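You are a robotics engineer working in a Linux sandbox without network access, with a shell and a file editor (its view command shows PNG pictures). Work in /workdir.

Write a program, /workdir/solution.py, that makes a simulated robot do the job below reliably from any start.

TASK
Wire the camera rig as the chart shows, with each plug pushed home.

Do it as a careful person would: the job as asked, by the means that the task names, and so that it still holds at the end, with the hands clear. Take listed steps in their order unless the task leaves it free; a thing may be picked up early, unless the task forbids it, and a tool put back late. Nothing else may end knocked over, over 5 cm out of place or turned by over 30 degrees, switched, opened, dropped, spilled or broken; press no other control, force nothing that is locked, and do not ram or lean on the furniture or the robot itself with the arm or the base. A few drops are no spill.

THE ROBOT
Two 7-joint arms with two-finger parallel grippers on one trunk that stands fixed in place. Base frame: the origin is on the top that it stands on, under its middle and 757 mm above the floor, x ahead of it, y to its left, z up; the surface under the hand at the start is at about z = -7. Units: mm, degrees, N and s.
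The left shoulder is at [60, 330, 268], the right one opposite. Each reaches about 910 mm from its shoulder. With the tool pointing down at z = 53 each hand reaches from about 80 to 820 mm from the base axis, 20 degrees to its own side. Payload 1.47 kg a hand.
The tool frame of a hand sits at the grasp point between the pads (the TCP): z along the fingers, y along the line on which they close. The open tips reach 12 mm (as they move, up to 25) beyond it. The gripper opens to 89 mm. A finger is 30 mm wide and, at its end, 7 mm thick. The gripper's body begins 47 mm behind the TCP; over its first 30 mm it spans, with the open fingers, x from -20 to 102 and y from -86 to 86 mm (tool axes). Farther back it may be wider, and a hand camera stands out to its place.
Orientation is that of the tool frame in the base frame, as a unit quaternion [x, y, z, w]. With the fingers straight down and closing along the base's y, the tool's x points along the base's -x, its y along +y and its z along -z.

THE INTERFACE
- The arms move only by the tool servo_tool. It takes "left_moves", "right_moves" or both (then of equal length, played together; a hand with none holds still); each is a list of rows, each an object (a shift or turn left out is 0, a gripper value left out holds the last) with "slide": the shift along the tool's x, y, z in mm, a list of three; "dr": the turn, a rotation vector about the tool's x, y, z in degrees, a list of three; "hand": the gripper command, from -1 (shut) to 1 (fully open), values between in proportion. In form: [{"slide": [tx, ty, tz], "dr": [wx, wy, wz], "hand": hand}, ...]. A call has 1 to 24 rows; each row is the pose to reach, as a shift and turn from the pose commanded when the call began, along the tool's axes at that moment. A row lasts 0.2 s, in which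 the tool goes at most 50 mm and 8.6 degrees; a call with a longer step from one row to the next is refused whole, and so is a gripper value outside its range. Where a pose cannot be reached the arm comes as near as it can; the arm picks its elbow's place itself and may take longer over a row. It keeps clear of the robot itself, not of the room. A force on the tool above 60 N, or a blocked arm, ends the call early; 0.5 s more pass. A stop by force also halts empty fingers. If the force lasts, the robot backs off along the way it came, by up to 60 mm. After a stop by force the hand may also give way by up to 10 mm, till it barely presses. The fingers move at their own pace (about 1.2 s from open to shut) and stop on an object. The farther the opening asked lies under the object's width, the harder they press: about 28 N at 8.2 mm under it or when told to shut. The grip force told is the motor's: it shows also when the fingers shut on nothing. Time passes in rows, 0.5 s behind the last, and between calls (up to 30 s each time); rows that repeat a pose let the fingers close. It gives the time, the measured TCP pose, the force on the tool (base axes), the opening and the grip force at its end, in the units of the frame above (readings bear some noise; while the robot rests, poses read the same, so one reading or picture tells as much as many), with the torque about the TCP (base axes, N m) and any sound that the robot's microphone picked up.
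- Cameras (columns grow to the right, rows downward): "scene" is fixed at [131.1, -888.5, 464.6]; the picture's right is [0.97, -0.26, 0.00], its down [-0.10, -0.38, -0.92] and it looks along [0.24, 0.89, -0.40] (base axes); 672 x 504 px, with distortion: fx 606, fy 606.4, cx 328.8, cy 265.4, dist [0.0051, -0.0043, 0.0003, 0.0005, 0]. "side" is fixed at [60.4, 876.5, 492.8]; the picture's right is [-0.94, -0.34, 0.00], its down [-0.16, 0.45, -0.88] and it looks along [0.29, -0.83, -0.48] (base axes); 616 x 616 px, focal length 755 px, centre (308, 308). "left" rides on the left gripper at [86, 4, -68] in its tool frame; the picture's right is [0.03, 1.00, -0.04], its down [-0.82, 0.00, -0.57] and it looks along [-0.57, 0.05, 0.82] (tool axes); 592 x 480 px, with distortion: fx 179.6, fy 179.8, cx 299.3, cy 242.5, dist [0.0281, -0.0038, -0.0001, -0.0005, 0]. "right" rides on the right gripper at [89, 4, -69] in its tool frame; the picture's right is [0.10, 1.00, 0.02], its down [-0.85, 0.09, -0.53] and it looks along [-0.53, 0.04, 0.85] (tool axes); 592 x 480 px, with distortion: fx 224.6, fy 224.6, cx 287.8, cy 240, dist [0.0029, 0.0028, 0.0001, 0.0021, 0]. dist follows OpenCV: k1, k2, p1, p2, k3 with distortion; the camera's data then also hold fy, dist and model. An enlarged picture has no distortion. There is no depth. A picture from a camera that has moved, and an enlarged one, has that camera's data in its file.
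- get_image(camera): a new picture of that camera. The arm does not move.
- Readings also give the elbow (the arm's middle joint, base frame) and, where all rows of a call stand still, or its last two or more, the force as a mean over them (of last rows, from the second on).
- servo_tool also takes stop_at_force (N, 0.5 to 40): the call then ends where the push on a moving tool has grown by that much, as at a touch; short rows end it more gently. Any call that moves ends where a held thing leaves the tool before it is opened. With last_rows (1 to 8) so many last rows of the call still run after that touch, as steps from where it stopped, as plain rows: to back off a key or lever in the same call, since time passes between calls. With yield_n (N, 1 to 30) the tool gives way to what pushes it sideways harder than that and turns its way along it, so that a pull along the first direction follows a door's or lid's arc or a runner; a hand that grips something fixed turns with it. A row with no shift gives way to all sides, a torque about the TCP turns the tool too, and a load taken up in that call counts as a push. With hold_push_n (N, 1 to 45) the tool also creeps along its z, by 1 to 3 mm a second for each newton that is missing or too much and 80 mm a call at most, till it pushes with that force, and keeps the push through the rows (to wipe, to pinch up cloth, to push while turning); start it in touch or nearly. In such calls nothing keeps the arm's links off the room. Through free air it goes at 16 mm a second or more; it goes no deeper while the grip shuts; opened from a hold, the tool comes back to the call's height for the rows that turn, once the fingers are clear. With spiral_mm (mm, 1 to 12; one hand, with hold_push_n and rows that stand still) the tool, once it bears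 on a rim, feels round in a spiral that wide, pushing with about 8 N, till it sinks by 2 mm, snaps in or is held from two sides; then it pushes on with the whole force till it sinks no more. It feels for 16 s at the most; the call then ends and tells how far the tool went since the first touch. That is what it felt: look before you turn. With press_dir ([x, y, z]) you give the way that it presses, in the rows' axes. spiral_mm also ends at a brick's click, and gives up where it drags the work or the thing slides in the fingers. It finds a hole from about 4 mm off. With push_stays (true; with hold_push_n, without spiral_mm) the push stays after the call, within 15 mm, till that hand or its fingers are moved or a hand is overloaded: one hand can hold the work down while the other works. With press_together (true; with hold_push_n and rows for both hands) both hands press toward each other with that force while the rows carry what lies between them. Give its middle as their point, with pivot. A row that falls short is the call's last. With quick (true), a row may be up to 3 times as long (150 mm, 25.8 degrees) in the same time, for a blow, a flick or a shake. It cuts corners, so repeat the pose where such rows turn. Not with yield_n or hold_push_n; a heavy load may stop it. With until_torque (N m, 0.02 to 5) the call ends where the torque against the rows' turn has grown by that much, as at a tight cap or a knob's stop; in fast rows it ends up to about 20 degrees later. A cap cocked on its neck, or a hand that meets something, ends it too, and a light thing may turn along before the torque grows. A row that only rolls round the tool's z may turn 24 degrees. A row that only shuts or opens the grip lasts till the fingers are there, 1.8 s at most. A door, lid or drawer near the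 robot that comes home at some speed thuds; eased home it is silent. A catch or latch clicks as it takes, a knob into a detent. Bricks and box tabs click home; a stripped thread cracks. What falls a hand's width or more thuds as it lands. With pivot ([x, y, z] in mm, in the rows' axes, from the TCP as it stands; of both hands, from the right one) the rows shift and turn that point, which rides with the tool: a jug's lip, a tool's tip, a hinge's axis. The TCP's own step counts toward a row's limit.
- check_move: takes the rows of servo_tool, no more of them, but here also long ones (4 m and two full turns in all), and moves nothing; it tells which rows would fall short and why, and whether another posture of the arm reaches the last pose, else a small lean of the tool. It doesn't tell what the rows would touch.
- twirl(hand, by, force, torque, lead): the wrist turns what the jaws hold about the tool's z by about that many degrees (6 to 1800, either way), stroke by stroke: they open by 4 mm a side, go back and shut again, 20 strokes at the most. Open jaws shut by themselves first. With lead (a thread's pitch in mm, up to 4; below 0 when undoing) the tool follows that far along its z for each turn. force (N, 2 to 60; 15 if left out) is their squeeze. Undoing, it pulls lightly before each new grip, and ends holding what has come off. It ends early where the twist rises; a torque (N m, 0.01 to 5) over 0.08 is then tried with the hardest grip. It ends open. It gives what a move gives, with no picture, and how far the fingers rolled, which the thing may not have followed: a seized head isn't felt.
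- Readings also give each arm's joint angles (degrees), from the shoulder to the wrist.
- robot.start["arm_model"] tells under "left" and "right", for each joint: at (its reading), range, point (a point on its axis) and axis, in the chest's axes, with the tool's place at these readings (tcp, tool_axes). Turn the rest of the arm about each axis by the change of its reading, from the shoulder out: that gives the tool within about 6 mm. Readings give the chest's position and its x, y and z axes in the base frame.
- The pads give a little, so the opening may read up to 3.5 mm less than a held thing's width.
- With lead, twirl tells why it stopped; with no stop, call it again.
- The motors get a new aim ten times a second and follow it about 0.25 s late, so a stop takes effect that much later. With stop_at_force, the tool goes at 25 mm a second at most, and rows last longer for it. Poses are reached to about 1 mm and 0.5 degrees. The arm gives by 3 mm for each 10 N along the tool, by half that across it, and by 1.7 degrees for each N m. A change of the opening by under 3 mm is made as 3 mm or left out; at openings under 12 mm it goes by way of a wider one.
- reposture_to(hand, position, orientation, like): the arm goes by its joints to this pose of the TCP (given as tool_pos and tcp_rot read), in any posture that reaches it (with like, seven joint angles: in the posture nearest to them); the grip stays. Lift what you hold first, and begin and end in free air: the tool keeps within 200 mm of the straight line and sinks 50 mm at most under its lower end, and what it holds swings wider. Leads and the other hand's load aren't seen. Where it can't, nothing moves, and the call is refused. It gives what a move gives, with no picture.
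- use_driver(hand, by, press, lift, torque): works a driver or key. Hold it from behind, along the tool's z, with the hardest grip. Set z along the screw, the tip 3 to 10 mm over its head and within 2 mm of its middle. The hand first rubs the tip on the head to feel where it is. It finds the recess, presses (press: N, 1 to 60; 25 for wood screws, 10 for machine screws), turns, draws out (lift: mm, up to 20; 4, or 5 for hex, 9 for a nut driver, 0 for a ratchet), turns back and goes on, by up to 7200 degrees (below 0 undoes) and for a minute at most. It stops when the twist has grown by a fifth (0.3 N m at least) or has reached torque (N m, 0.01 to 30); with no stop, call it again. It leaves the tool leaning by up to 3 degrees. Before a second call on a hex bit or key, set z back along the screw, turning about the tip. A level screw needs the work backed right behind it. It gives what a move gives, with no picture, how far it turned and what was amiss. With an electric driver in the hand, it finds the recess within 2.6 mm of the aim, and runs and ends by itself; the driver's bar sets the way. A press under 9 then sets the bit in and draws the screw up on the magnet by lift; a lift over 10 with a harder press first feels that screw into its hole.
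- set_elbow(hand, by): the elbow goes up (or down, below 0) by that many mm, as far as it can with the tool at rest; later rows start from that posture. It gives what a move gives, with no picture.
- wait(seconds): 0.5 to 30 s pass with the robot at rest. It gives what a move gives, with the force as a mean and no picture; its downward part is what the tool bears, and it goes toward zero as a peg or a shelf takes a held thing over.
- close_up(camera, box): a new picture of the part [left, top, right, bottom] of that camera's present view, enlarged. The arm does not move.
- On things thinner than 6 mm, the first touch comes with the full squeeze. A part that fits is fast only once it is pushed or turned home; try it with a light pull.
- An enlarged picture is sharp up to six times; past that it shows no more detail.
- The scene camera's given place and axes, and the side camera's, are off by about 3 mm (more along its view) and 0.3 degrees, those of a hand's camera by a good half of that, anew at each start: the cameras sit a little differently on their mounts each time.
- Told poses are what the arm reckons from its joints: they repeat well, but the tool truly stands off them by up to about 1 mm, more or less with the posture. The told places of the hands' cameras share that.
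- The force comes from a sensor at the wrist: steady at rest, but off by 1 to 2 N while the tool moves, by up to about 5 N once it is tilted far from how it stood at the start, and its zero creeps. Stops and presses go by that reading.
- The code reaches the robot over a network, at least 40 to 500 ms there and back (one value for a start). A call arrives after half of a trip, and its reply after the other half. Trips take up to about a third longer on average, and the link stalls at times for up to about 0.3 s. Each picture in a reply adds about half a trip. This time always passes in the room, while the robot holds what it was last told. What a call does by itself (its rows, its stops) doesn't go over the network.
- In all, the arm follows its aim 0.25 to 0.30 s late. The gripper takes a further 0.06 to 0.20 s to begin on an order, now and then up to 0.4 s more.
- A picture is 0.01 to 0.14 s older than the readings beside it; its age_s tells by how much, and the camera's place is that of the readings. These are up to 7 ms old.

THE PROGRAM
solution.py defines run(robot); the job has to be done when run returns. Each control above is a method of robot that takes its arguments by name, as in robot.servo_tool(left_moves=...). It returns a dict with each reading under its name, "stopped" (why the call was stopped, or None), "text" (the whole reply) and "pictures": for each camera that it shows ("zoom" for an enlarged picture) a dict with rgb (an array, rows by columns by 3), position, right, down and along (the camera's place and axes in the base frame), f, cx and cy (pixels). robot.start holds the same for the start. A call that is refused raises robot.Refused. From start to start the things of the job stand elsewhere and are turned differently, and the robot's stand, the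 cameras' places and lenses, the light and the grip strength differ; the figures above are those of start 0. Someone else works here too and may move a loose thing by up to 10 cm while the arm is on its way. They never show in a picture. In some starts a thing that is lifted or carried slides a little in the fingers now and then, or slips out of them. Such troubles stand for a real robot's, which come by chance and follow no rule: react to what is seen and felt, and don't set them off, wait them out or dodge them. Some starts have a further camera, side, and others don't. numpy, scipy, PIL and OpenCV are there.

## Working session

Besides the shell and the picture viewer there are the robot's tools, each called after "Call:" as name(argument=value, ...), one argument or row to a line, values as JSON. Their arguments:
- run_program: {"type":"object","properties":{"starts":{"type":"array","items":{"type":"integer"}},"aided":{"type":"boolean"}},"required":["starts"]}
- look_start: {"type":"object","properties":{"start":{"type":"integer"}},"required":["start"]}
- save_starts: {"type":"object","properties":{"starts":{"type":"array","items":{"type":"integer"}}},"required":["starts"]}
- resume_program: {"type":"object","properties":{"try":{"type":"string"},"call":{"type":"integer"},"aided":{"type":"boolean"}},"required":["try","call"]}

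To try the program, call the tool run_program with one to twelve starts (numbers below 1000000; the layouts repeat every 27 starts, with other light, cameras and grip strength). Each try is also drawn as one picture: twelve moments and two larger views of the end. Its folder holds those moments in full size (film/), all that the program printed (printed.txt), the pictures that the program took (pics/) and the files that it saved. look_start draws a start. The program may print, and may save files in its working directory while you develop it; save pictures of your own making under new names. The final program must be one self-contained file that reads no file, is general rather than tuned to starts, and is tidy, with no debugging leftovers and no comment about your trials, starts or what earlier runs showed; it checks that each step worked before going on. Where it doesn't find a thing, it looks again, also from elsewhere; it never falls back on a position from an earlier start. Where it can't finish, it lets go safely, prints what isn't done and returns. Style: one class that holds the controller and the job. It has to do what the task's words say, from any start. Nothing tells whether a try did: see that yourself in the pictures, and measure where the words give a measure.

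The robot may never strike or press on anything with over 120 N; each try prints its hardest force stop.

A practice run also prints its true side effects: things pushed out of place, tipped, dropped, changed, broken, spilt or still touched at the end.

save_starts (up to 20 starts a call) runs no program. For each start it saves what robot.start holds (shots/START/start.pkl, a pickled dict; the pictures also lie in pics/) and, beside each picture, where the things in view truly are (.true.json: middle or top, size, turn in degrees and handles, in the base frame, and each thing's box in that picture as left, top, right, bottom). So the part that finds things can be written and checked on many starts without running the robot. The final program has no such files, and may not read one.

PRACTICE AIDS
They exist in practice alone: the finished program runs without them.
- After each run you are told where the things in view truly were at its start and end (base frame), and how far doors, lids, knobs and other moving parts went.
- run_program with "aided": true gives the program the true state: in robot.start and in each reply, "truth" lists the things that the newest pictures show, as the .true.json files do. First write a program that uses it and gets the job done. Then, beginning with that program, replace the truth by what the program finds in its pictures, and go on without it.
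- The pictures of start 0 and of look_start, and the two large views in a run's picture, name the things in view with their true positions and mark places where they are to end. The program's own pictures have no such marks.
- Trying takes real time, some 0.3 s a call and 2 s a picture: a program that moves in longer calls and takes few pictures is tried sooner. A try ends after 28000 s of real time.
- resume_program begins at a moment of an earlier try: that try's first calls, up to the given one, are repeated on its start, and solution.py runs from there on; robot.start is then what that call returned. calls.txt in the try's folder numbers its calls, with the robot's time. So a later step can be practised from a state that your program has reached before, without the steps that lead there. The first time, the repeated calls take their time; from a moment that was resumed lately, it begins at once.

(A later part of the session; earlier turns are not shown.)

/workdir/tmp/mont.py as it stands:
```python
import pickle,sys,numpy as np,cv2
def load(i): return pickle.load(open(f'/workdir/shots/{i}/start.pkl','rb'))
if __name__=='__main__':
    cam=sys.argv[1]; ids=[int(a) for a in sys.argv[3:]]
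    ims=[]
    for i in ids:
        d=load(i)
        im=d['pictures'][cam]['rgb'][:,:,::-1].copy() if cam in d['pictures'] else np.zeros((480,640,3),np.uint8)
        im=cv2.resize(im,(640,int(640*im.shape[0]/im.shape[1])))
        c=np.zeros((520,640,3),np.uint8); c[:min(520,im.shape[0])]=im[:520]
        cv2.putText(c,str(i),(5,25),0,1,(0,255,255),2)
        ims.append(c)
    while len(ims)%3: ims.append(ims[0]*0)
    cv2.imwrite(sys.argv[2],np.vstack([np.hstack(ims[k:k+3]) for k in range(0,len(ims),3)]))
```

View /workdir/tmp/m1.png

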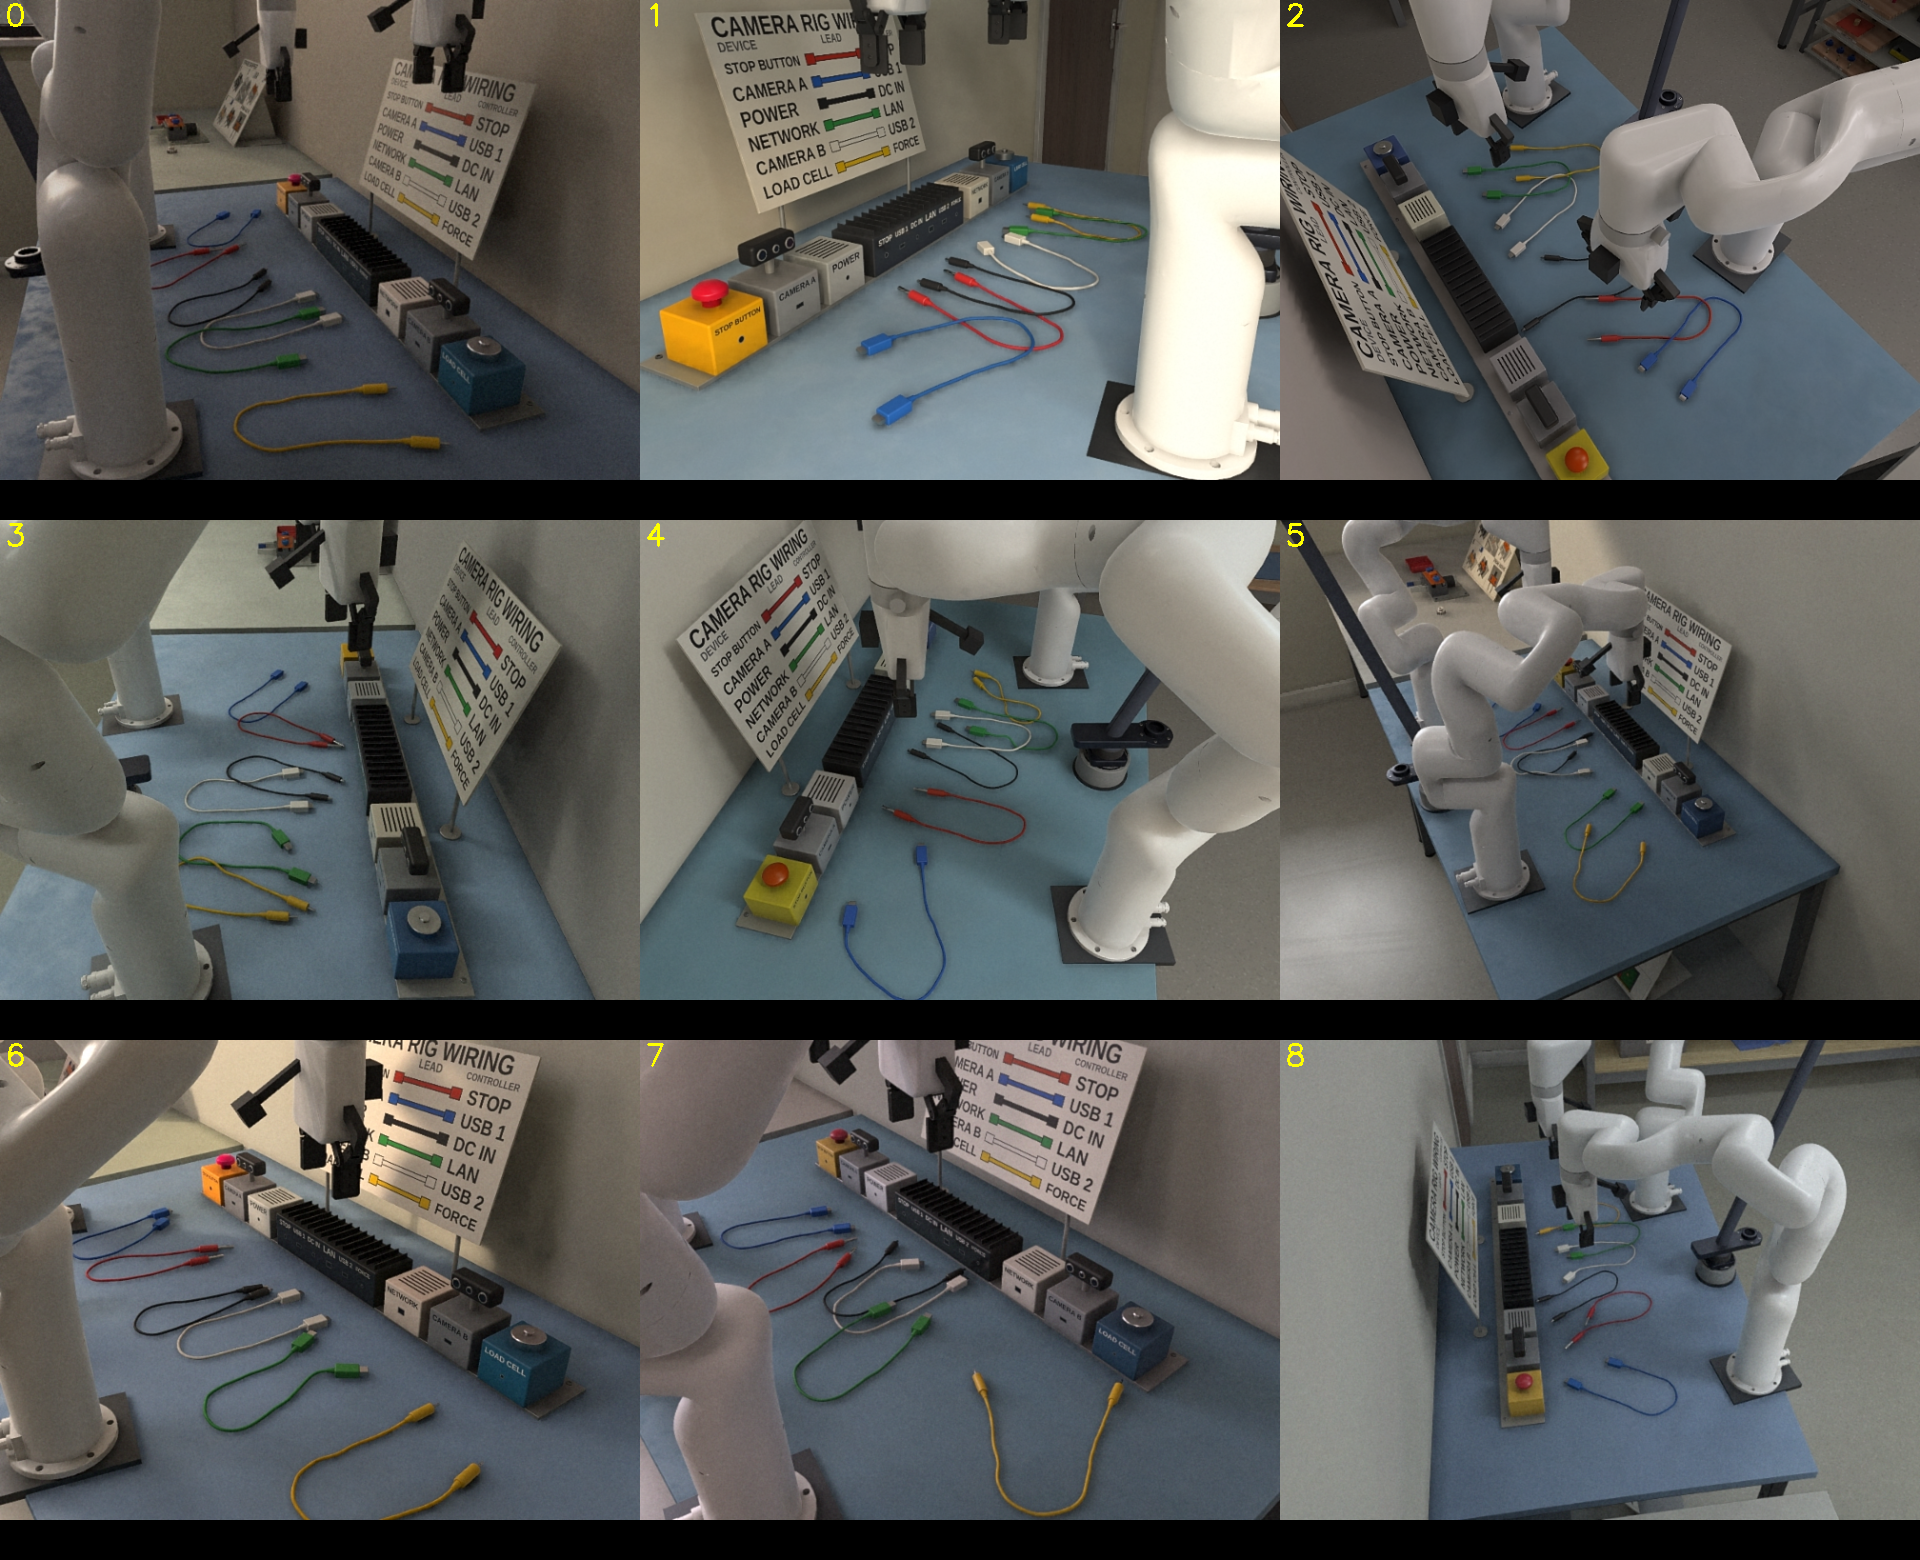

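```bash
cd /workdir && python3 tmp/mont.py scene tmp/m2.png 9 10 11 12 13 14 15 16 17; python3 tmp/mont.py scene tmp/m3.png 18 19 20 21 22 23 24 25 26; cat > tmp/truth.py <<'E'
import json,numpy as np
def truth(i):
    out={}
    for c in ('scene','left','right','side'):
        try: d=json.load(open(f'/workdir/shots/{i}/pics/000_{c}.true.json'))
        except: continue
        for t in d['things']:
            out[(t['name'],tuple(t.get('centre',t.get('top',[0]))))]=t
    return list(out.values())
if __name__=='__main__':
    for i in range(32):
        T=truth(i)
        print(i,set(t['name'] for t in T if 'lead' not in t['name'] and 'plug' not in t['name']),' '.join(f"{t['name'][:3]}({t['centre'][0]:.0f},{t['centre'][1]:.0f},{t['centre'][2]:.0f},{(t['yaw']+90):.0f}{'' if t.get('tilt')==90 else ' T%s'%t.get('tilt')})" for t in T if 'plug' in t['name']))
    for i in range(0,32,3):
        print({t['name']:t['size'] for t in truth(i) if 'plug' in t['name']})
E
python3 tmp/truth.py
```

```text
0 set() red(198,219,-1,7) red(258,219,-1,39) blu(257,426,-1,47) blu(336,420,-1,63) bla(287,84,-1,48) bla(287,33,-1,50) gre(278,-211,-1,1) gre(341,-85,-1,11) whi(368,-113,-1,13) whi(348,-27,-1,13)
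1 set() red(421,158,6,-26) red(382,79,6,-25) blu(332,400,6,69) blu(409,292,6,61) bla(412,118,6,-13) bla(404,28,6,-12) gre(338,-259,6,1) gre(357,-144,6,16) whi(350,-102,6,-20) whi(384,-44,6,-50)
2 set() red(404,258,-1,-43) red(346,196,-1,-46) blu(370,432,-1,6) blu(380,347,0,-2 T87) bla(479,135,-1,-9) bla(349,57,-1,-52) gre(310,-243,-1,-39) gre(324,-157,-1,-49 T88) whi(357,-88,-1,12) whi(383,-11,-1,2)
3 set() red(430,104,6,-56) red(411,93,6,-26) blu(385,409,5,42) blu(427,334,5,42) bla(396,-11,6,-47) bla(353,-56,6,-28) gre(273,-221,5,-43) gre(263,-137,5,-73) whi(312,-70,5,-14) whi(321,25,5,-5)
4 set() red(408,114,3,-28) red(346,61,3,-12) blu(473,320,3,267) blu(361,207,3,-86) bla(375,-42,3,-28) bla(319,-123,3,-34) gre(270,-202,3,-31) gre(247,-109,5,-25 T84) whi(323,-163,3,-5) whi(341,-73,3,-7)
5 set() red(399,264,0,18) red(425,180,0,18) blu(269,403,0,42) blu(359,308,0,53) bla(443,106,0,10) bla(368,34,0,37) gre(437,-237,0,28) gre(396,-159,0,28) whi(370,-50,0,-13) whi(415,79,0,-1)
6 set() red(350,94,-1,-11) red(323,57,-1,5) blu(286,285,-1,17) blu(278,233,-1,46) bla(373,-72,-1,-6) bla(378,-91,-1,15) gre(431,-330,-1,-24) gre(398,-244,-1,35) whi(432,-204,-1,7) whi(421,-117,-1,7)
7 set() red(342,150,1,1) red(336,100,1,38) blu(347,277,1,-12) blu(363,195,1,-18) bla(417,89,1,38) bla(476,-38,1,12) gre(367,-127,1,34) gre(327,-63,1,8 T88) whi(466,-63,1,15) whi(423,27,1,-23)
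8 set() red(429,108,0,30) red(371,45,0,53) blu(466,233,0,-47) blu(357,204,0,-37) bla(446,24,0,20) bla(463,-48,0,4) gre(328,-295,0,-4 T88) gre(340,-176,0,-11) whi(365,-214,0,1) whi(381,-102,0,33)
9 set() red(427,344,5,-34 T89) red(413,287,5,-33) blu(348,513,4,32) blu(395,439,4,32) bla(432,204,5,3) bla(437,116,5,3) gre(328,-30,4,5) gre(340,4,4,3) whi(392,36,4,-40) whi(443,174,4,-11)
10 set() red(366,370,-1,16) red(341,310,-1,30 T88) blu(476,459,-1,-47) blu(390,452,-1,-7) bla(385,220,-1,-24) bla(351,108,-1,-23) gre(257,-103,-1,-76) gre(317,-97,-1,-35) whi(377,-32,-1,12) whi(336,71,-1,28)
11 set() red(440,349,4,-24) red(442,301,4,-6) blu(447,541,4,32) blu(504,446,4,8) bla(422,247,4,-10) bla(446,145,4,-8) gre(319,-122,4,12) gre(321,-68,4,-26) whi(443,-36,4,5) whi(440,90,4,48)
12 set() red(327,398,-1,26 T88) red(369,286,-1,9) blu(409,424,-1,-5) blu(402,336,-1,-5) bla(371,185,-1,-25) bla(381,80,-1,-22) gre(358,-207,-1,-30) gre(385,-134,-1,-32) whi(373,-50,-1,1) whi(405,-3,-1,-12)
13 set() red(324,268,-3,6) red(315,190,-3,22) blu(255,331,-3,34) blu(334,247,-3,16) bla(250,75,-3,-23) bla(285,56,-3,33) gre(338,-120,-3,41) gre(200,-62,-2,57 T87) whi(338,-86,-3,11) whi(322,0,-3,11)
14 set() red(473,117,-4,-24) red(469,51,-4,-49) blu(481,340,-4,14) blu(476,235,-4,11) bla(412,0,-4,0) bla(395,-45,-3,12 T88) gre(322,-332,-4,0) gre(368,-325,-4,-36) whi(424,-116,-4,-2) whi(412,-76,-4,-15)
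15 set() red(295,180,4,-6) red(362,102,4,5) blu(414,400,4,-39) blu(338,268,4,-39) bla(421,43,4,5) bla(379,-88,4,-36) gre(302,-176,4,18) gre(300,-105,5,38 T88) whi(420,-118,4,11) whi(403,-32,4,11)
16 set() red(391,267,4,0) red(391,180,4,0) blu(332,535,4,13) blu(346,460,4,8) bla(425,209,4,-7) bla(384,153,4,48) gre(443,-148,4,18) gre(353,-78,4,25) whi(414,-49,4,-8) whi(443,54,4,-23)
17 set() red(391,237,-2,-21) red(377,151,-2,-12) blu(379,381,-2,43) blu(402,308,-2,-1) bla(395,78,-2,37) bla(450,-34,-2,44) gre(417,-270,-2,-50) gre(418,-218,-2,-65) whi(422,-136,-2,-35) whi(410,-34,-2,-16)
18 set() red(321,183,5,18) red(311,100,5,28) blu(343,423,5,-25) blu(306,235,5,-61) bla(402,136,5,-7) bla(339,26,5,-32) gre(351,-171,5,41) gre(240,-88,5,36) whi(436,-204,5,14) whi(414,-119,5,14)
19 set() red(526,369,1,-19) red(500,285,1,-19) blu(443,508,1,6) blu(454,416,1,10 T88) bla(462,147,1,-23) bla(427,66,1,-23) gre(327,-103,1,-48) gre(392,-44,1,-45) whi(393,31,1,-12 T89) whi(422,110,1,-14)
20 set() red(412,299,2,-6) red(403,212,2,-6) blu(335,352,2,-53) blu(374,245,2,-7) bla(339,104,2,17) bla(307,-4,3,34 T88) gre(422,-159,2,-10) gre(410,-109,2,-13) whi(385,-6,2,21) whi(406,76,2,10)
21 set() red(488,377,0,7) red(441,229,0,-21) blu(415,457,0,-46) blu(378,429,0,-15) bla(419,182,0,-4) bla(399,144,0,31) gre(305,-124,0,-7) gre(393,-79,0,-45 T88) whi(385,6,0,49 T87) whi(445,80,0,29)
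22 set() red(398,267,6,-62) red(287,217,6,-47) blu(348,480,5,2) blu(348,386,5,-7) bla(381,183,6,21) bla(369,66,6,34) gre(378,-172,5,-53) gre(450,-169,5,-15) whi(413,-10,6,31 T88) whi(378,115,5,27)
23 set() red(352,250,-2,22) red(403,199,-2,9) blu(339,486,-2,28) blu(360,349,-2,-9) bla(338,140,-2,20) bla(368,57,-1,18 T88) gre(351,-191,-2,35) gre(354,-124,-2,-20) whi(407,-88,-2,-23) whi(390,-27,-2,-35)
24 set() red(411,203,-2,-17) red(385,119,-2,-17) blu(443,432,-2,-24) blu(345,368,-2,-65) bla(319,177,-2,-20) bla(399,60,-2,-5) gre(223,-127,-2,-6) gre(291,-39,-2,-20) whi(368,-95,-2,-8) whi(380,-8,-2,-8)
25 set() red(377,281,6,8) red(446,217,6,23) blu(383,385,6,-32) blu(322,347,6,-50) bla(399,112,6,-4) bla(399,23,6,-3) gre(370,-216,6,-11) gre(368,-144,6,-37) whi(392,-14,6,8) whi(379,73,6,7)
26 set() red(383,239,-2,0) red(382,150,-2,0) blu(268,418,-2,-71) blu(259,287,-2,-61) bla(340,180,-2,-23) bla(344,111,-2,12) gre(365,-146,-2,30) gre(411,-64,-2,12) whi(391,-29,-2,-12) whi(435,90,-2,8)
27 set() red(198,219,-1,6) red(260,218,-1,36) blu(256,424,-1,41) blu(336,420,-1,66) bla(288,83,-1,53) bla(281,29,-1,57) gre(274,-209,-1,8) gre(342,-83,-1,9) whi(368,-113,-1,13) whi(348,-27,-1,13)
28 set() red(421,158,6,-26) red(382,79,6,-25) blu(332,400,6,68) blu(409,293,6,59) bla(408,119,6,-12) bla(404,28,6,-12) gre(338,-259,6,1) gre(357,-144,6,15) whi(350,-102,6,-20) whi(385,-44,6,-46)
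29 set() red(404,258,-1,-43) red(346,197,-1,-46) blu(370,432,-1,5) blu(380,347,0,-2 T87) bla(479,135,-1,-9) bla(350,54,-1,-52) gre(310,-243,-1,-40) gre(324,-157,-1,-51 T88) whi(358,-88,-1,12) whi(383,-11,-1,1)
30 set() red(467,206,6,-30) red(413,95,6,-26) blu(385,409,5,45) blu(427,334,5,42) bla(396,-11,6,-48) bla(353,-56,6,-26) gre(273,-222,5,-44) gre(262,-137,5,-75) whi(312,-70,5,-14) whi(320,25,5,-5)
31 set() red(408,114,3,-28) red(345,62,3,-11) blu(473,320,3,267) blu(361,207,3,-86) bla(375,-42,3,-28) bla(320,-121,3,-33) gre(271,-203,3,-33) gre(242,-114,5,-29 T84) whi(322,-163,3,-5) whi(341,-73,3,-7)
{'red plug': [13.0, 13.0, 71.0], 'blue plug': [18.0, 12.0, 51.0], 'black plug': [13.0, 13.0, 52.0], 'green plug': [18.0, 12.0, 55.0], 'white plug': [18.0, 12.0, 51.0]}
{'red plug': [13.0, 13.0, 71.0], 'blue plug': [18.0, 12.0, 51.0], 'black plug': [13.0, 13.0, 52.0], 'green plug': [18.0, 12.0, 55.0], 'white plug': [18.0, 12.0, 51.0]}
{'red plug': [13.0, 13.0, 74.0], 'blue plug': [19.0, 13.0, 53.0], 'black plug': [13.0, 13.0, 54.0], 'green plug': [19.0, 13.0, 57.0], 'white plug': [19.0, 13.0, 53.0]}
{'red plug': [12.0, 12.0, 71.0], 'blue plug': [18.0, 12.0, 51.0], 'black plug': [12.0, 12.0, 51.0], 'green plug': [18.0, 12.0, 55.0], 'white plug': [18.0, 12.0, 51.0]}
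{'red plug': [13.0, 13.0, 71.0], 'blue plug': [18.0, 12.0, 51.0], 'black plug': [13.0, 13.0, 52.0], 'green plug': [18.0, 12.0, 55.0], 'white plug': [18.0, 12.0, 51.0]}
{'red plug': [13.0, 13.0, 72.0], 'blue plug': [18.0, 13.0, 52.0], 'black plug': [13.0, 13.0, 53.0], 'green plug': [18.0, 13.0, 56.0], 'white plug': [18.0, 13.0, 52.0]}
{'red plug': [13.0, 13.0, 72.0], 'blue plug': [18.0, 13.0, 52.0], 'black plug': [13.0, 13.0, 52.0], 'green plug': [18.0, 13.0, 56.0], 'white plug': [18.0, 13.0, 52.0]}
{'red plug': [12.0, 12.0, 69.0], 'blue plug': [18.0, 12.0, 50.0], 'black plug': [12.0, 12.0, 50.0], 'green plug': [18.0, 12.0, 54.0], 'white plug': [18.0, 12.0, 50.0]}
{'red plug': [13.0, 13.0, 72.0], 'blue plug': [18.0, 12.0, 52.0], 'black plug': [13.0, 13.0, 52.0], 'green plug': [18.0, 12.0, 56.0], 'white plug': [18.0, 12.0, 52.0]}
{'red plug': [13.0, 13.0, 71.0], 'blue plug': [18.0, 12.0, 51.0], 'black plug': [13.0, 13.0, 52.0], 'green plug': [18.0, 12.0, 55.0], 'white plug': [18.0, 12.0, 51.0]}
{'red plug': [13.0, 13.0, 71.0], 'blue plug': [18.0, 12.0, 51.0], 'black plug': [13.0, 13.0, 52.0], 'green plug': [18.0, 12.0, 55.0], 'white plug': [18.0, 12.0, 51.0]}
```

View /workdir/tmp/m2.png

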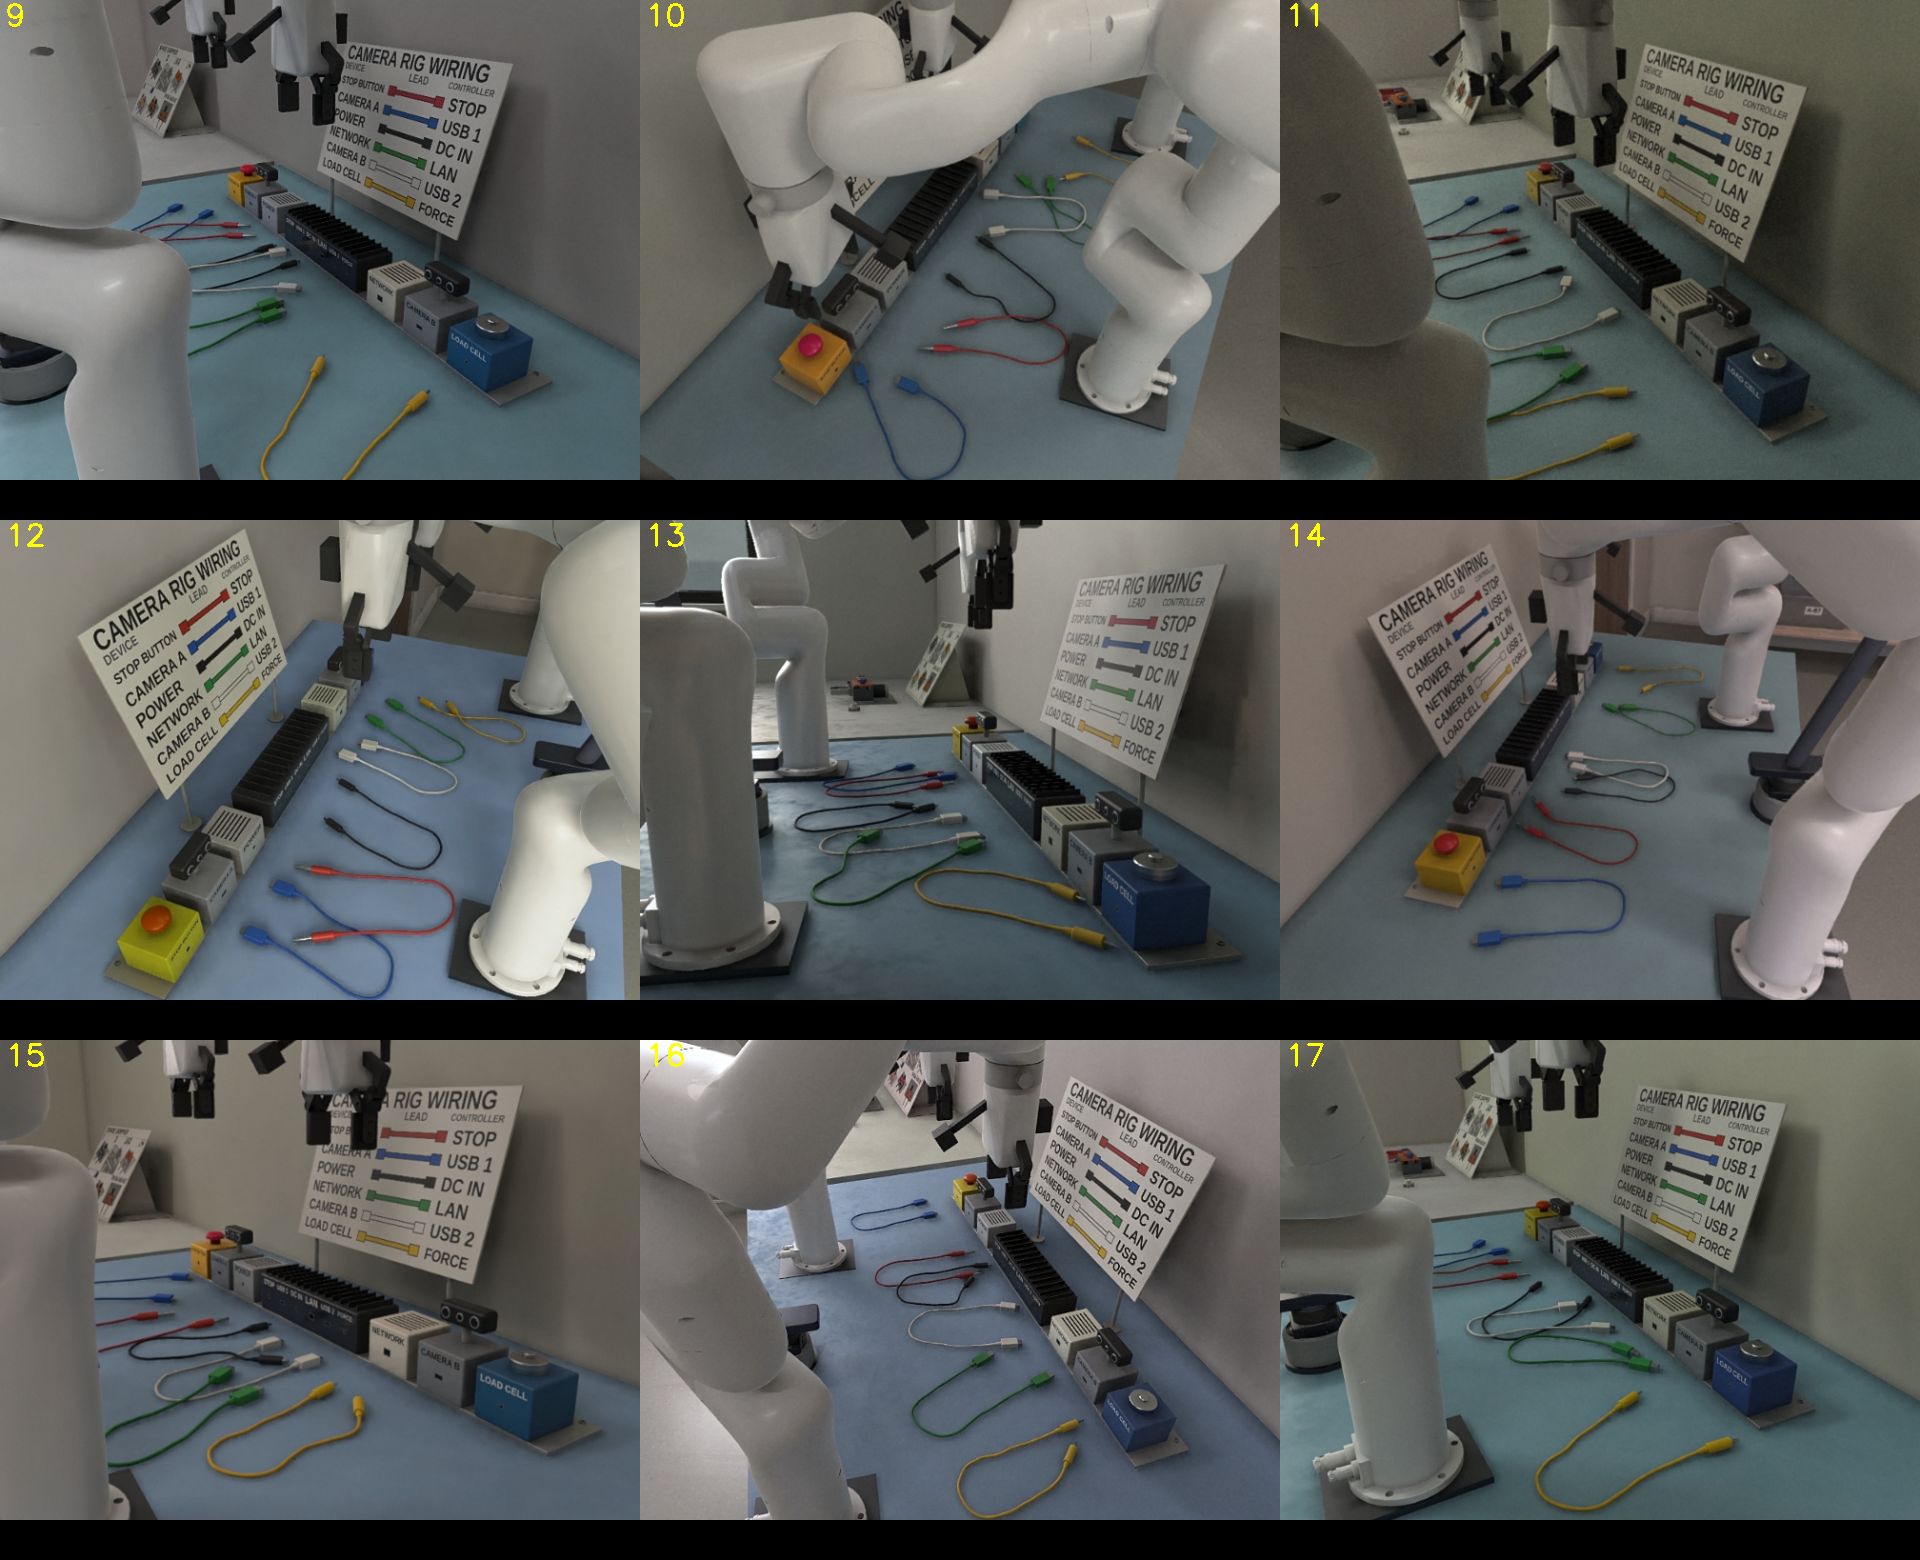

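View /workdir/tmp/m3.png

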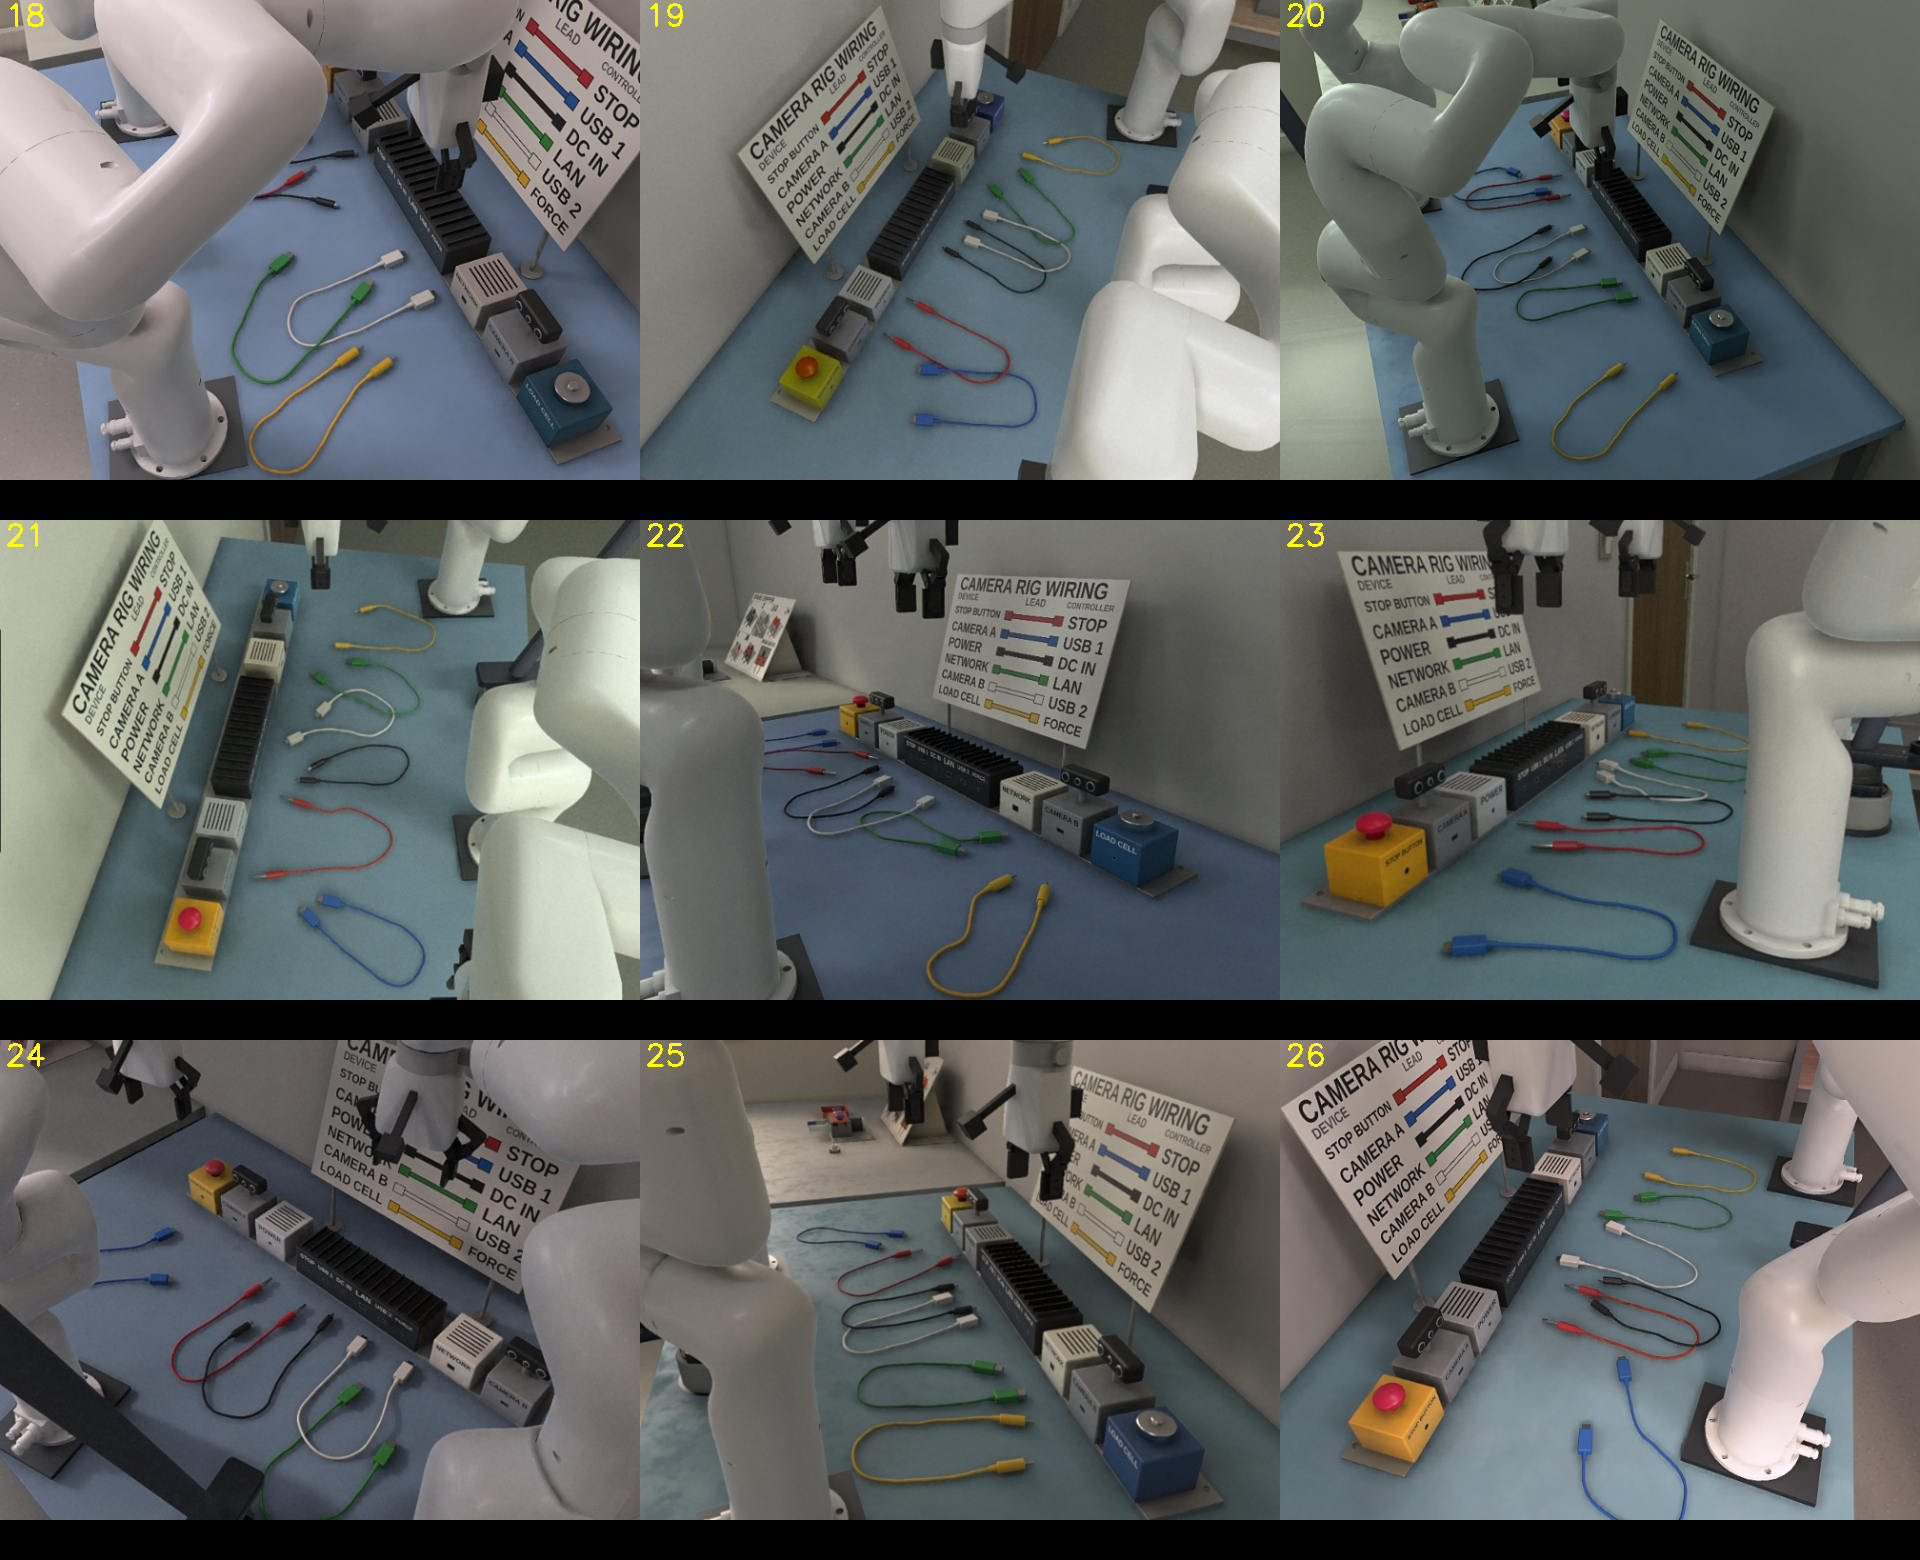

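```bash
cd /workdir && cat > tmp/base.py <<'E'
import numpy as np, cv2, pickle
from scipy.spatial.transform import Rotation as Rot

DOWN = np.array([[-1.0, 0, 0], [0, 1, 0], [0, 0, -1]])

def attitude(yaw=0.0, pitch=0.0, roll=0.0):
    """Tool axes: fingers down, turned by yaw about the vertical, tips swung ahead by pitch."""
    return Rot.from_euler("ZYX", [yaw, -pitch, roll], degrees=True).as_matrix() @ DOWN

class View:
    def __init__(self, pic):
        self.rgb = np.asarray(pic["rgb"])
        self.pos = np.array(pic["position"], float)
        self.axes = np.array([pic["right"], pic["down"], pic["along"]], float)
        self.K = np.array([[pic["f"], 0, pic["cx"]], [0, pic.get("fy", pic["f"]), pic["cy"]], [0, 0, 1.0]])
        self.dist = np.array(pic.get("dist", np.zeros(5)), float)
    def project(self, pts):
        c = (np.asarray(pts, float) - self.pos) @ self.axes.T
        z = np.maximum(c[..., 2], 1e-3)
        x, y = np.clip(c[..., 0] / z, -2.2, 2.2), np.clip(c[..., 1] / z, -2.2, 2.2)
        k1, k2, p1, p2, k3 = self.dist
        r = x * x + y * y
        g = 1 + r * (k1 + r * (k2 + r * k3))
        u = x * g + 2 * p1 * x * y + p2 * (r + 2 * x * x)
        v = y * g + p1 * (r + 2 * y * y) + 2 * p2 * x * y
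        return np.stack([u * self.K[0, 0] + self.K[0, 2], v * self.K[1, 1] + self.K[1, 2]], -1)
    def rays(self, px):
        px = np.asarray(px, float)
        n = cv2.undistortPoints(px.reshape(-1, 1, 2), self.K, self.dist).reshape(-1, 2)
        d = np.c_[n, np.ones(len(n))] @ self.axes
        return (d / np.linalg.norm(d, axis=1, keepdims=True)).reshape(px.shape[:-1] + (3,))
    def on_level(self, px, z):
        d = self.rays(px)
        return self.pos + d * ((z - self.pos[2]) / d[..., 2:3])

class Base:
    def __init__(self, robot):
        self.robot = robot
        self.state = robot.start
        self.log = []
    def pose(self, hand):
        return np.array(self.state[hand + "_tool_pos"], float), Rot.from_quat(self.state[hand + "_tcp_rot"]).as_matrix()
    def move(self, hand, pos=None, rot=None, grip=None, step=45, hold=0, **kw):
        p, R = self.pose(hand)
        pos = p if pos is None else np.asarray(pos, float)
        rot = R if rot is None else rot
        d = R.T @ (pos - p)
        w = Rot.from_matrix(R.T @ rot).as_rotvec(degrees=True)
        n = int(max(1, np.ceil(np.linalg.norm(d) / step), np.ceil(np.linalg.norm(w) / 8)))
        n = min(n, 24-hold)
        rows = [{"slide": (d * min(k,n) / n).tolist(), "dr": (w * min(k,n) / n).tolist()} for k in range(1, n + 1+hold)]
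        if grip is not None:
            for r in rows: r["hand"] = float(np.clip(grip/44.5-1,-1,1))
        self.state = self.robot.servo_tool(**{hand + "_moves": rows}, **kw)
        return self.state
    def show(self, tag, hand):
        s=self.state
        print(tag, s['time'], s[hand+'_tool_pos'], s[hand+'_tcp_rot'], 'F',s[hand+'_ft_force'], 'M',s[hand+'_moment'], 'w',s[hand+'_gripper_width'], s[hand+'_gripper_force'], s['stopped'], list(s['pictures']))
    def zoom(self, cam, box):
        r = self.robot.close_up(camera=cam, box=[int(round(b)) for b in box])
        return View(r['pictures']['zoom'])
    def look(self, cam):
        r = self.robot.get_image(camera=cam)
        return View(r['pictures'][cam])
E
python3 - <<'E'
import sys; sys.path.insert(0,'/workdir/tmp')
from base import *; from mont import load
d=load(0); v=View(d['pictures']['right'])
print(v.on_level([[288,100],[474,102],[83,95],[215,98],[270,98]],50))
print(v.on_level([[268,185],[443,187],[70,224]],-7))
v=View(d['pictures']['left'])
print(v.on_level([[390,200],[245,208]],50))
E
```

```text
[[ 442.29360734  -88.41081049   50.        ]
 [ 419.65101375  178.13518189   50.        ]
 [ 466.00952823 -385.55671905   50.        ]
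 [ 450.20002139 -194.4142603    50.        ]
 [ 442.37945852 -114.65333402   50.        ]]
[[ 590.10734297 -114.52595037   -7.        ]
 [ 558.95166972  232.97996412   -7.        ]
 [ 725.05605961 -552.61619112   -7.        ]]
[[405.74812641 472.07923411  50.        ]
 [425.66488502 196.42751005  50.        ]]
```

```bash
cd /workdir && (cat tmp/base.py; cat <<'E'

def run(robot):
    b=Base(robot)
    print(robot.start.keys(), [a for a in dir(robot) if not a.startswith('_')])
    if 'truth' in robot.start: print([t['name'] for t in robot.start['truth']] if isinstance(robot.start['truth'],list) else robot.start['truth'])
    b.move('left',[330,400,300]); b.show('l','left')
    print(b.state['text'])
    b.move('right',[400,-80,300]); b.show('r','right')
    b.move('right',[340,45,90],attitude(4.5,0)); b.show('r','right')
    v=b.look('right')
    c=v.project([431,45,25])
    b.zoom('right',[c[0]-150,c[1]-50,c[0]+150,c[1]+50])
    b.zoom('right',[c[0]-150,c[1]-50,c[0],c[1]+50])
    b.zoom('right',[c[0],c[1]-50,c[0]+150,c[1]+50])
    b.move('right',[380,-80,60],attitude(4.5,0)); b.show('r','right')
    v=b.look('right')
    for p in ([341,-85,0],[368,-113,0]):
        c=v.project(p)
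        r=robot.close_up(camera='right',box=[int(c[0]-60),int(c[1]-60),int(c[0]+60),int(c[1]+60)])
        print(r.keys(), r['text'], {k:v for k,v in r['pictures']['zoom'].items() if k!='rgb'}, r['pictures']['zoom']['rgb'].shape)
    b.move('right',[390,-250,70],attitude(4.5,0)); b.show('r','right')
    v=b.look('right')
    for p in ([446,-150,25],[455,-250,25],[463,-350,25]):
        c=v.project(p)
        b.zoom('right',[c[0]-60,c[1]-50,c[0]+60,c[1]+50])
    b.move('right',[400,-300,60],attitude(4.5,0)); b.show('r','right')
    r=robot.get_image(camera='right')
    if 'truth' in r: print(r['truth'])
    v=View(r['pictures']['right'])
    c=v.project([375,-298,0])
    b.zoom('right',[c[0]-60,c[1]-60,c[0]+60,c[1]+60])
    b.move('left',[345,335,70],attitude(4.5,0)); b.show('l','left')
    v=b.look('left')
    for p in ([416,240,25],[408,335,25],[400,430,25]):
        c=v.project(p)
        b.zoom('left',[c[0]-50,c[1]-40,c[0]+50,c[1]+40])
    b.move('left',[280,235,60],attitude(39,0)); b.show('l','left')
    v=b.look('left')
    c=v.project([258,219,0])
    b.zoom('left',[c[0]-60,c[1]-60,c[0]+60,c[1]+60])
    b.move('left',[305,100,60],attitude(48,0)); b.show('l','left')
    v=b.look('left')
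    c=v.project([287,84,0])
    b.zoom('left',[c[0]-50,c[1]-50,c[0]+50,c[1]+50])
E
) > solution.py
```

```text
(no output)
```

Call:
run_program(
  starts=[0],
  aided=true,
)

```text
start 0: the program ran to its end; ended at 20 s after 30 calls; force stops 0; side effects: none; picture: runs/003_start0/film.png
truly, at the start (base frame, mm): red lead middle [125.0, 148.0, -4.0]; red plug middle [198.0, 219.0, -1.0], turned -83.0 degrees; red plug middle [258.0, 219.0, -1.0], turned -51.0 degrees; blue lead middle [234.0, 322.0, -4.0]; blue plug middle [257.0, 426.0, -1.0], turned -43.0 degrees; blue plug middle [336.0, 420.0, -1.0], turned -27.0 degrees; black lead middle [189.0, -8.0, -4.0]; black plug middle [287.0, 84.0, -1.0], turned -42.0 degrees; black plug middle [287.0, 33.0, -1.0], turned -40.0 degrees; green lead middle [191.0, -141.0, -3.0]; green plug middle [278.0, -211.0, -1.0], turned -89.0 degrees; green plug middle [341.0, -85.0, -1.0], turned -79.0 degrees; white lead middle [240.0, -98.0, -4.0]; white plug middle [368.0, -113.0, -1.0], turned -77.0 degrees; white plug middle [348.0, -27.0, -1.0], turned -77.0 degrees; yellow lead middle [266.0, -339.0, -4.0]
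truly, at the end (base frame, mm): red lead middle [125.0, 148.0, -4.0]; red plug middle [198.0, 219.0, -1.0], turned -83.0 degrees; red plug middle [258.0, 219.0, -1.0], turned -51.0 degrees; blue lead middle [234.0, 322.0, -4.0]; blue plug middle [257.0, 426.0, -1.0], turned -43.0 degrees; blue plug middle [336.0, 420.0, -1.0], turned -27.0 degrees; black lead middle [189.0, -8.0, -4.0]; black plug middle [287.0, 84.0, -1.0], turned -42.0 degrees; black plug middle [287.0, 33.0, -1.0], turned -40.0 degrees; green lead middle [191.0, -141.0, -3.0]; green plug middle [278.0, -211.0, -1.0], turned -89.0 degrees; green plug middle [341.0, -85.0, -1.0], turned -79.0 degrees; white lead middle [240.0, -98.0, -4.0]; white plug middle [368.0, -113.0, -1.0], turned -77.0 degrees; white plug middle [348.0, -27.0, -1.0], turned -77.0 degrees; yellow lead middle [266.0, -339.0, -4.0]
w': -83.0, 'tilt': 90, 'foot_top_z': [-7.0, 6.0]}, {'name': 'red plug', 'centre': [258.0, 219.0, -1.0], 'size': [13.0, 13.0, 71.0], 'yaw': -51.0, 'tilt': 90, 'foot_top_z': [-7.0, 6.0]}, {'name': 'blue lead', 'centre': [234.0, 322.0, -4.0], 'corners': [[168.0, 281.0, -5.0], [233.0, 256.0, -5.0], [325.0, 398.0, -1.0], [241.0, 409.0, -1.0]], 'top_z': -1.0}, {'name': 'blue plug', 'centre': [257.0, 426.0, -1.0], 'size': [18.0, 12.0, 51.0], 'yaw': -43.0, 'tilt': 90, 'foot_top_z': [-7.0, 5.0]}, {'name': 'blue plug', 'centre': [336.0, 420.0, -1.0], 'size': [18.0, 12.0, 51.0], 'yaw': -27.0, 'tilt': 90, 'foot_top_z': [-7.0, 5.0]}, {'name': 'black lead', 'centre': [189.0, -8.0, -4.0], 'corners': [[122.0, -8.0, -5.0], [137.0, -66.0, -5.0], [272.0, 15.0, -1.0], [271.0, 66.0, -1.0]], 'top_z': -1.0}, {'name': 'black plug', 'centre': [287.0, 84.0, -1.0], 'size': [13.0, 13.0, 52.0], 'yaw': -42.0, 'tilt': 90, 'foot_top_z':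 [-7.0, 6.0]}, {'name': 'black plug', 'centre': [287.0, 33.0, -1.0], 'size': [13.0, 13.0, 52.0], 'yaw': -40.0, 'tilt': 90, 'foot_top_z': [-7.0, 6.0]}, {'name': 'green lead', 'centre': [191.0, -141.0, -3.0], 'corners': [[124.0, -173.0, -5.0], [252.0, -211.0, -1.0], [316.0, -90.0, -1.0], [119.0, -120.0, -3.0]], 'top_z': -1.0}, {'name': 'green plug', 'centre': [278.0, -211.0, -1.0], 'size': [18.0, 12.0, 55.0], 'yaw': -89.0, 'tilt': 90, 'foot_top_z': [-7.0, 5.0]}, {'name': 'green plug', 'centre': [341.0, -85.0, -1.0], 'size': [18.0, 12.0, 55.0], 'yaw': -79.0, 'tilt': 90, 'foot_top_z': [-7.0, 5.0]}, {'name': 'white lead', 'centre': [240.0, -98.0, -4.0], 'corners': [[170.0, -85.0, -5.0], [176.0, -142.0, -5.0], [345.0, -118.0, -1.0], [325.0, -33.0, -1.0]], 'top_z': -1.0}, {'name': 'white plug', 'centre': [368.0, -113.0, -1.0], 'size': [18.0, 12.0, 51.0], 'yaw': -77.0, 'tilt': 90, 'foot_top_z': [-7.0, 5.0]}, {'name': 'white plug', 'centre': [348.0, -27.0, -1.0], 'size': [18.0, 12.0, 51.0], 'yaw': -77.0, 'tilt': 90, 'foot_top_z': [-7.0, 5.0]}, {'name': 'yellow lead', 'centre': [266.0, -339.0, -4.0], 'corners': [[193.0, -352.0, -5.0], [372.0, -404.0, -1.0], [350.0, -298.0, -1.0], [198.0, -300.0, -5.0]], 'top_z': -1.0}]
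l 14.5 [343.8, 335.6, 69.8] [-0.037, 0.999, 0.0, -0.004] F [0.1, -0.2, 0.1] M [0.03, 0.0, 0.0] w 88.8 0.1 None []
l 16.8 [280.3, 234.4, 59.1] [-0.338, 0.941, 0.0, 0.003] F [-0.1, -0.5, -0.2] M [0.08, -0.01, 0.0] w 88.8 0.0 None []
l 19.4 [305.0, 100.4, 60.5] [-0.404, 0.915, -0.002, -0.001] F [-0.2, -0.2, 0.0] M [0.03, -0.02, -0.01] w 88.8 0.2 None []
```

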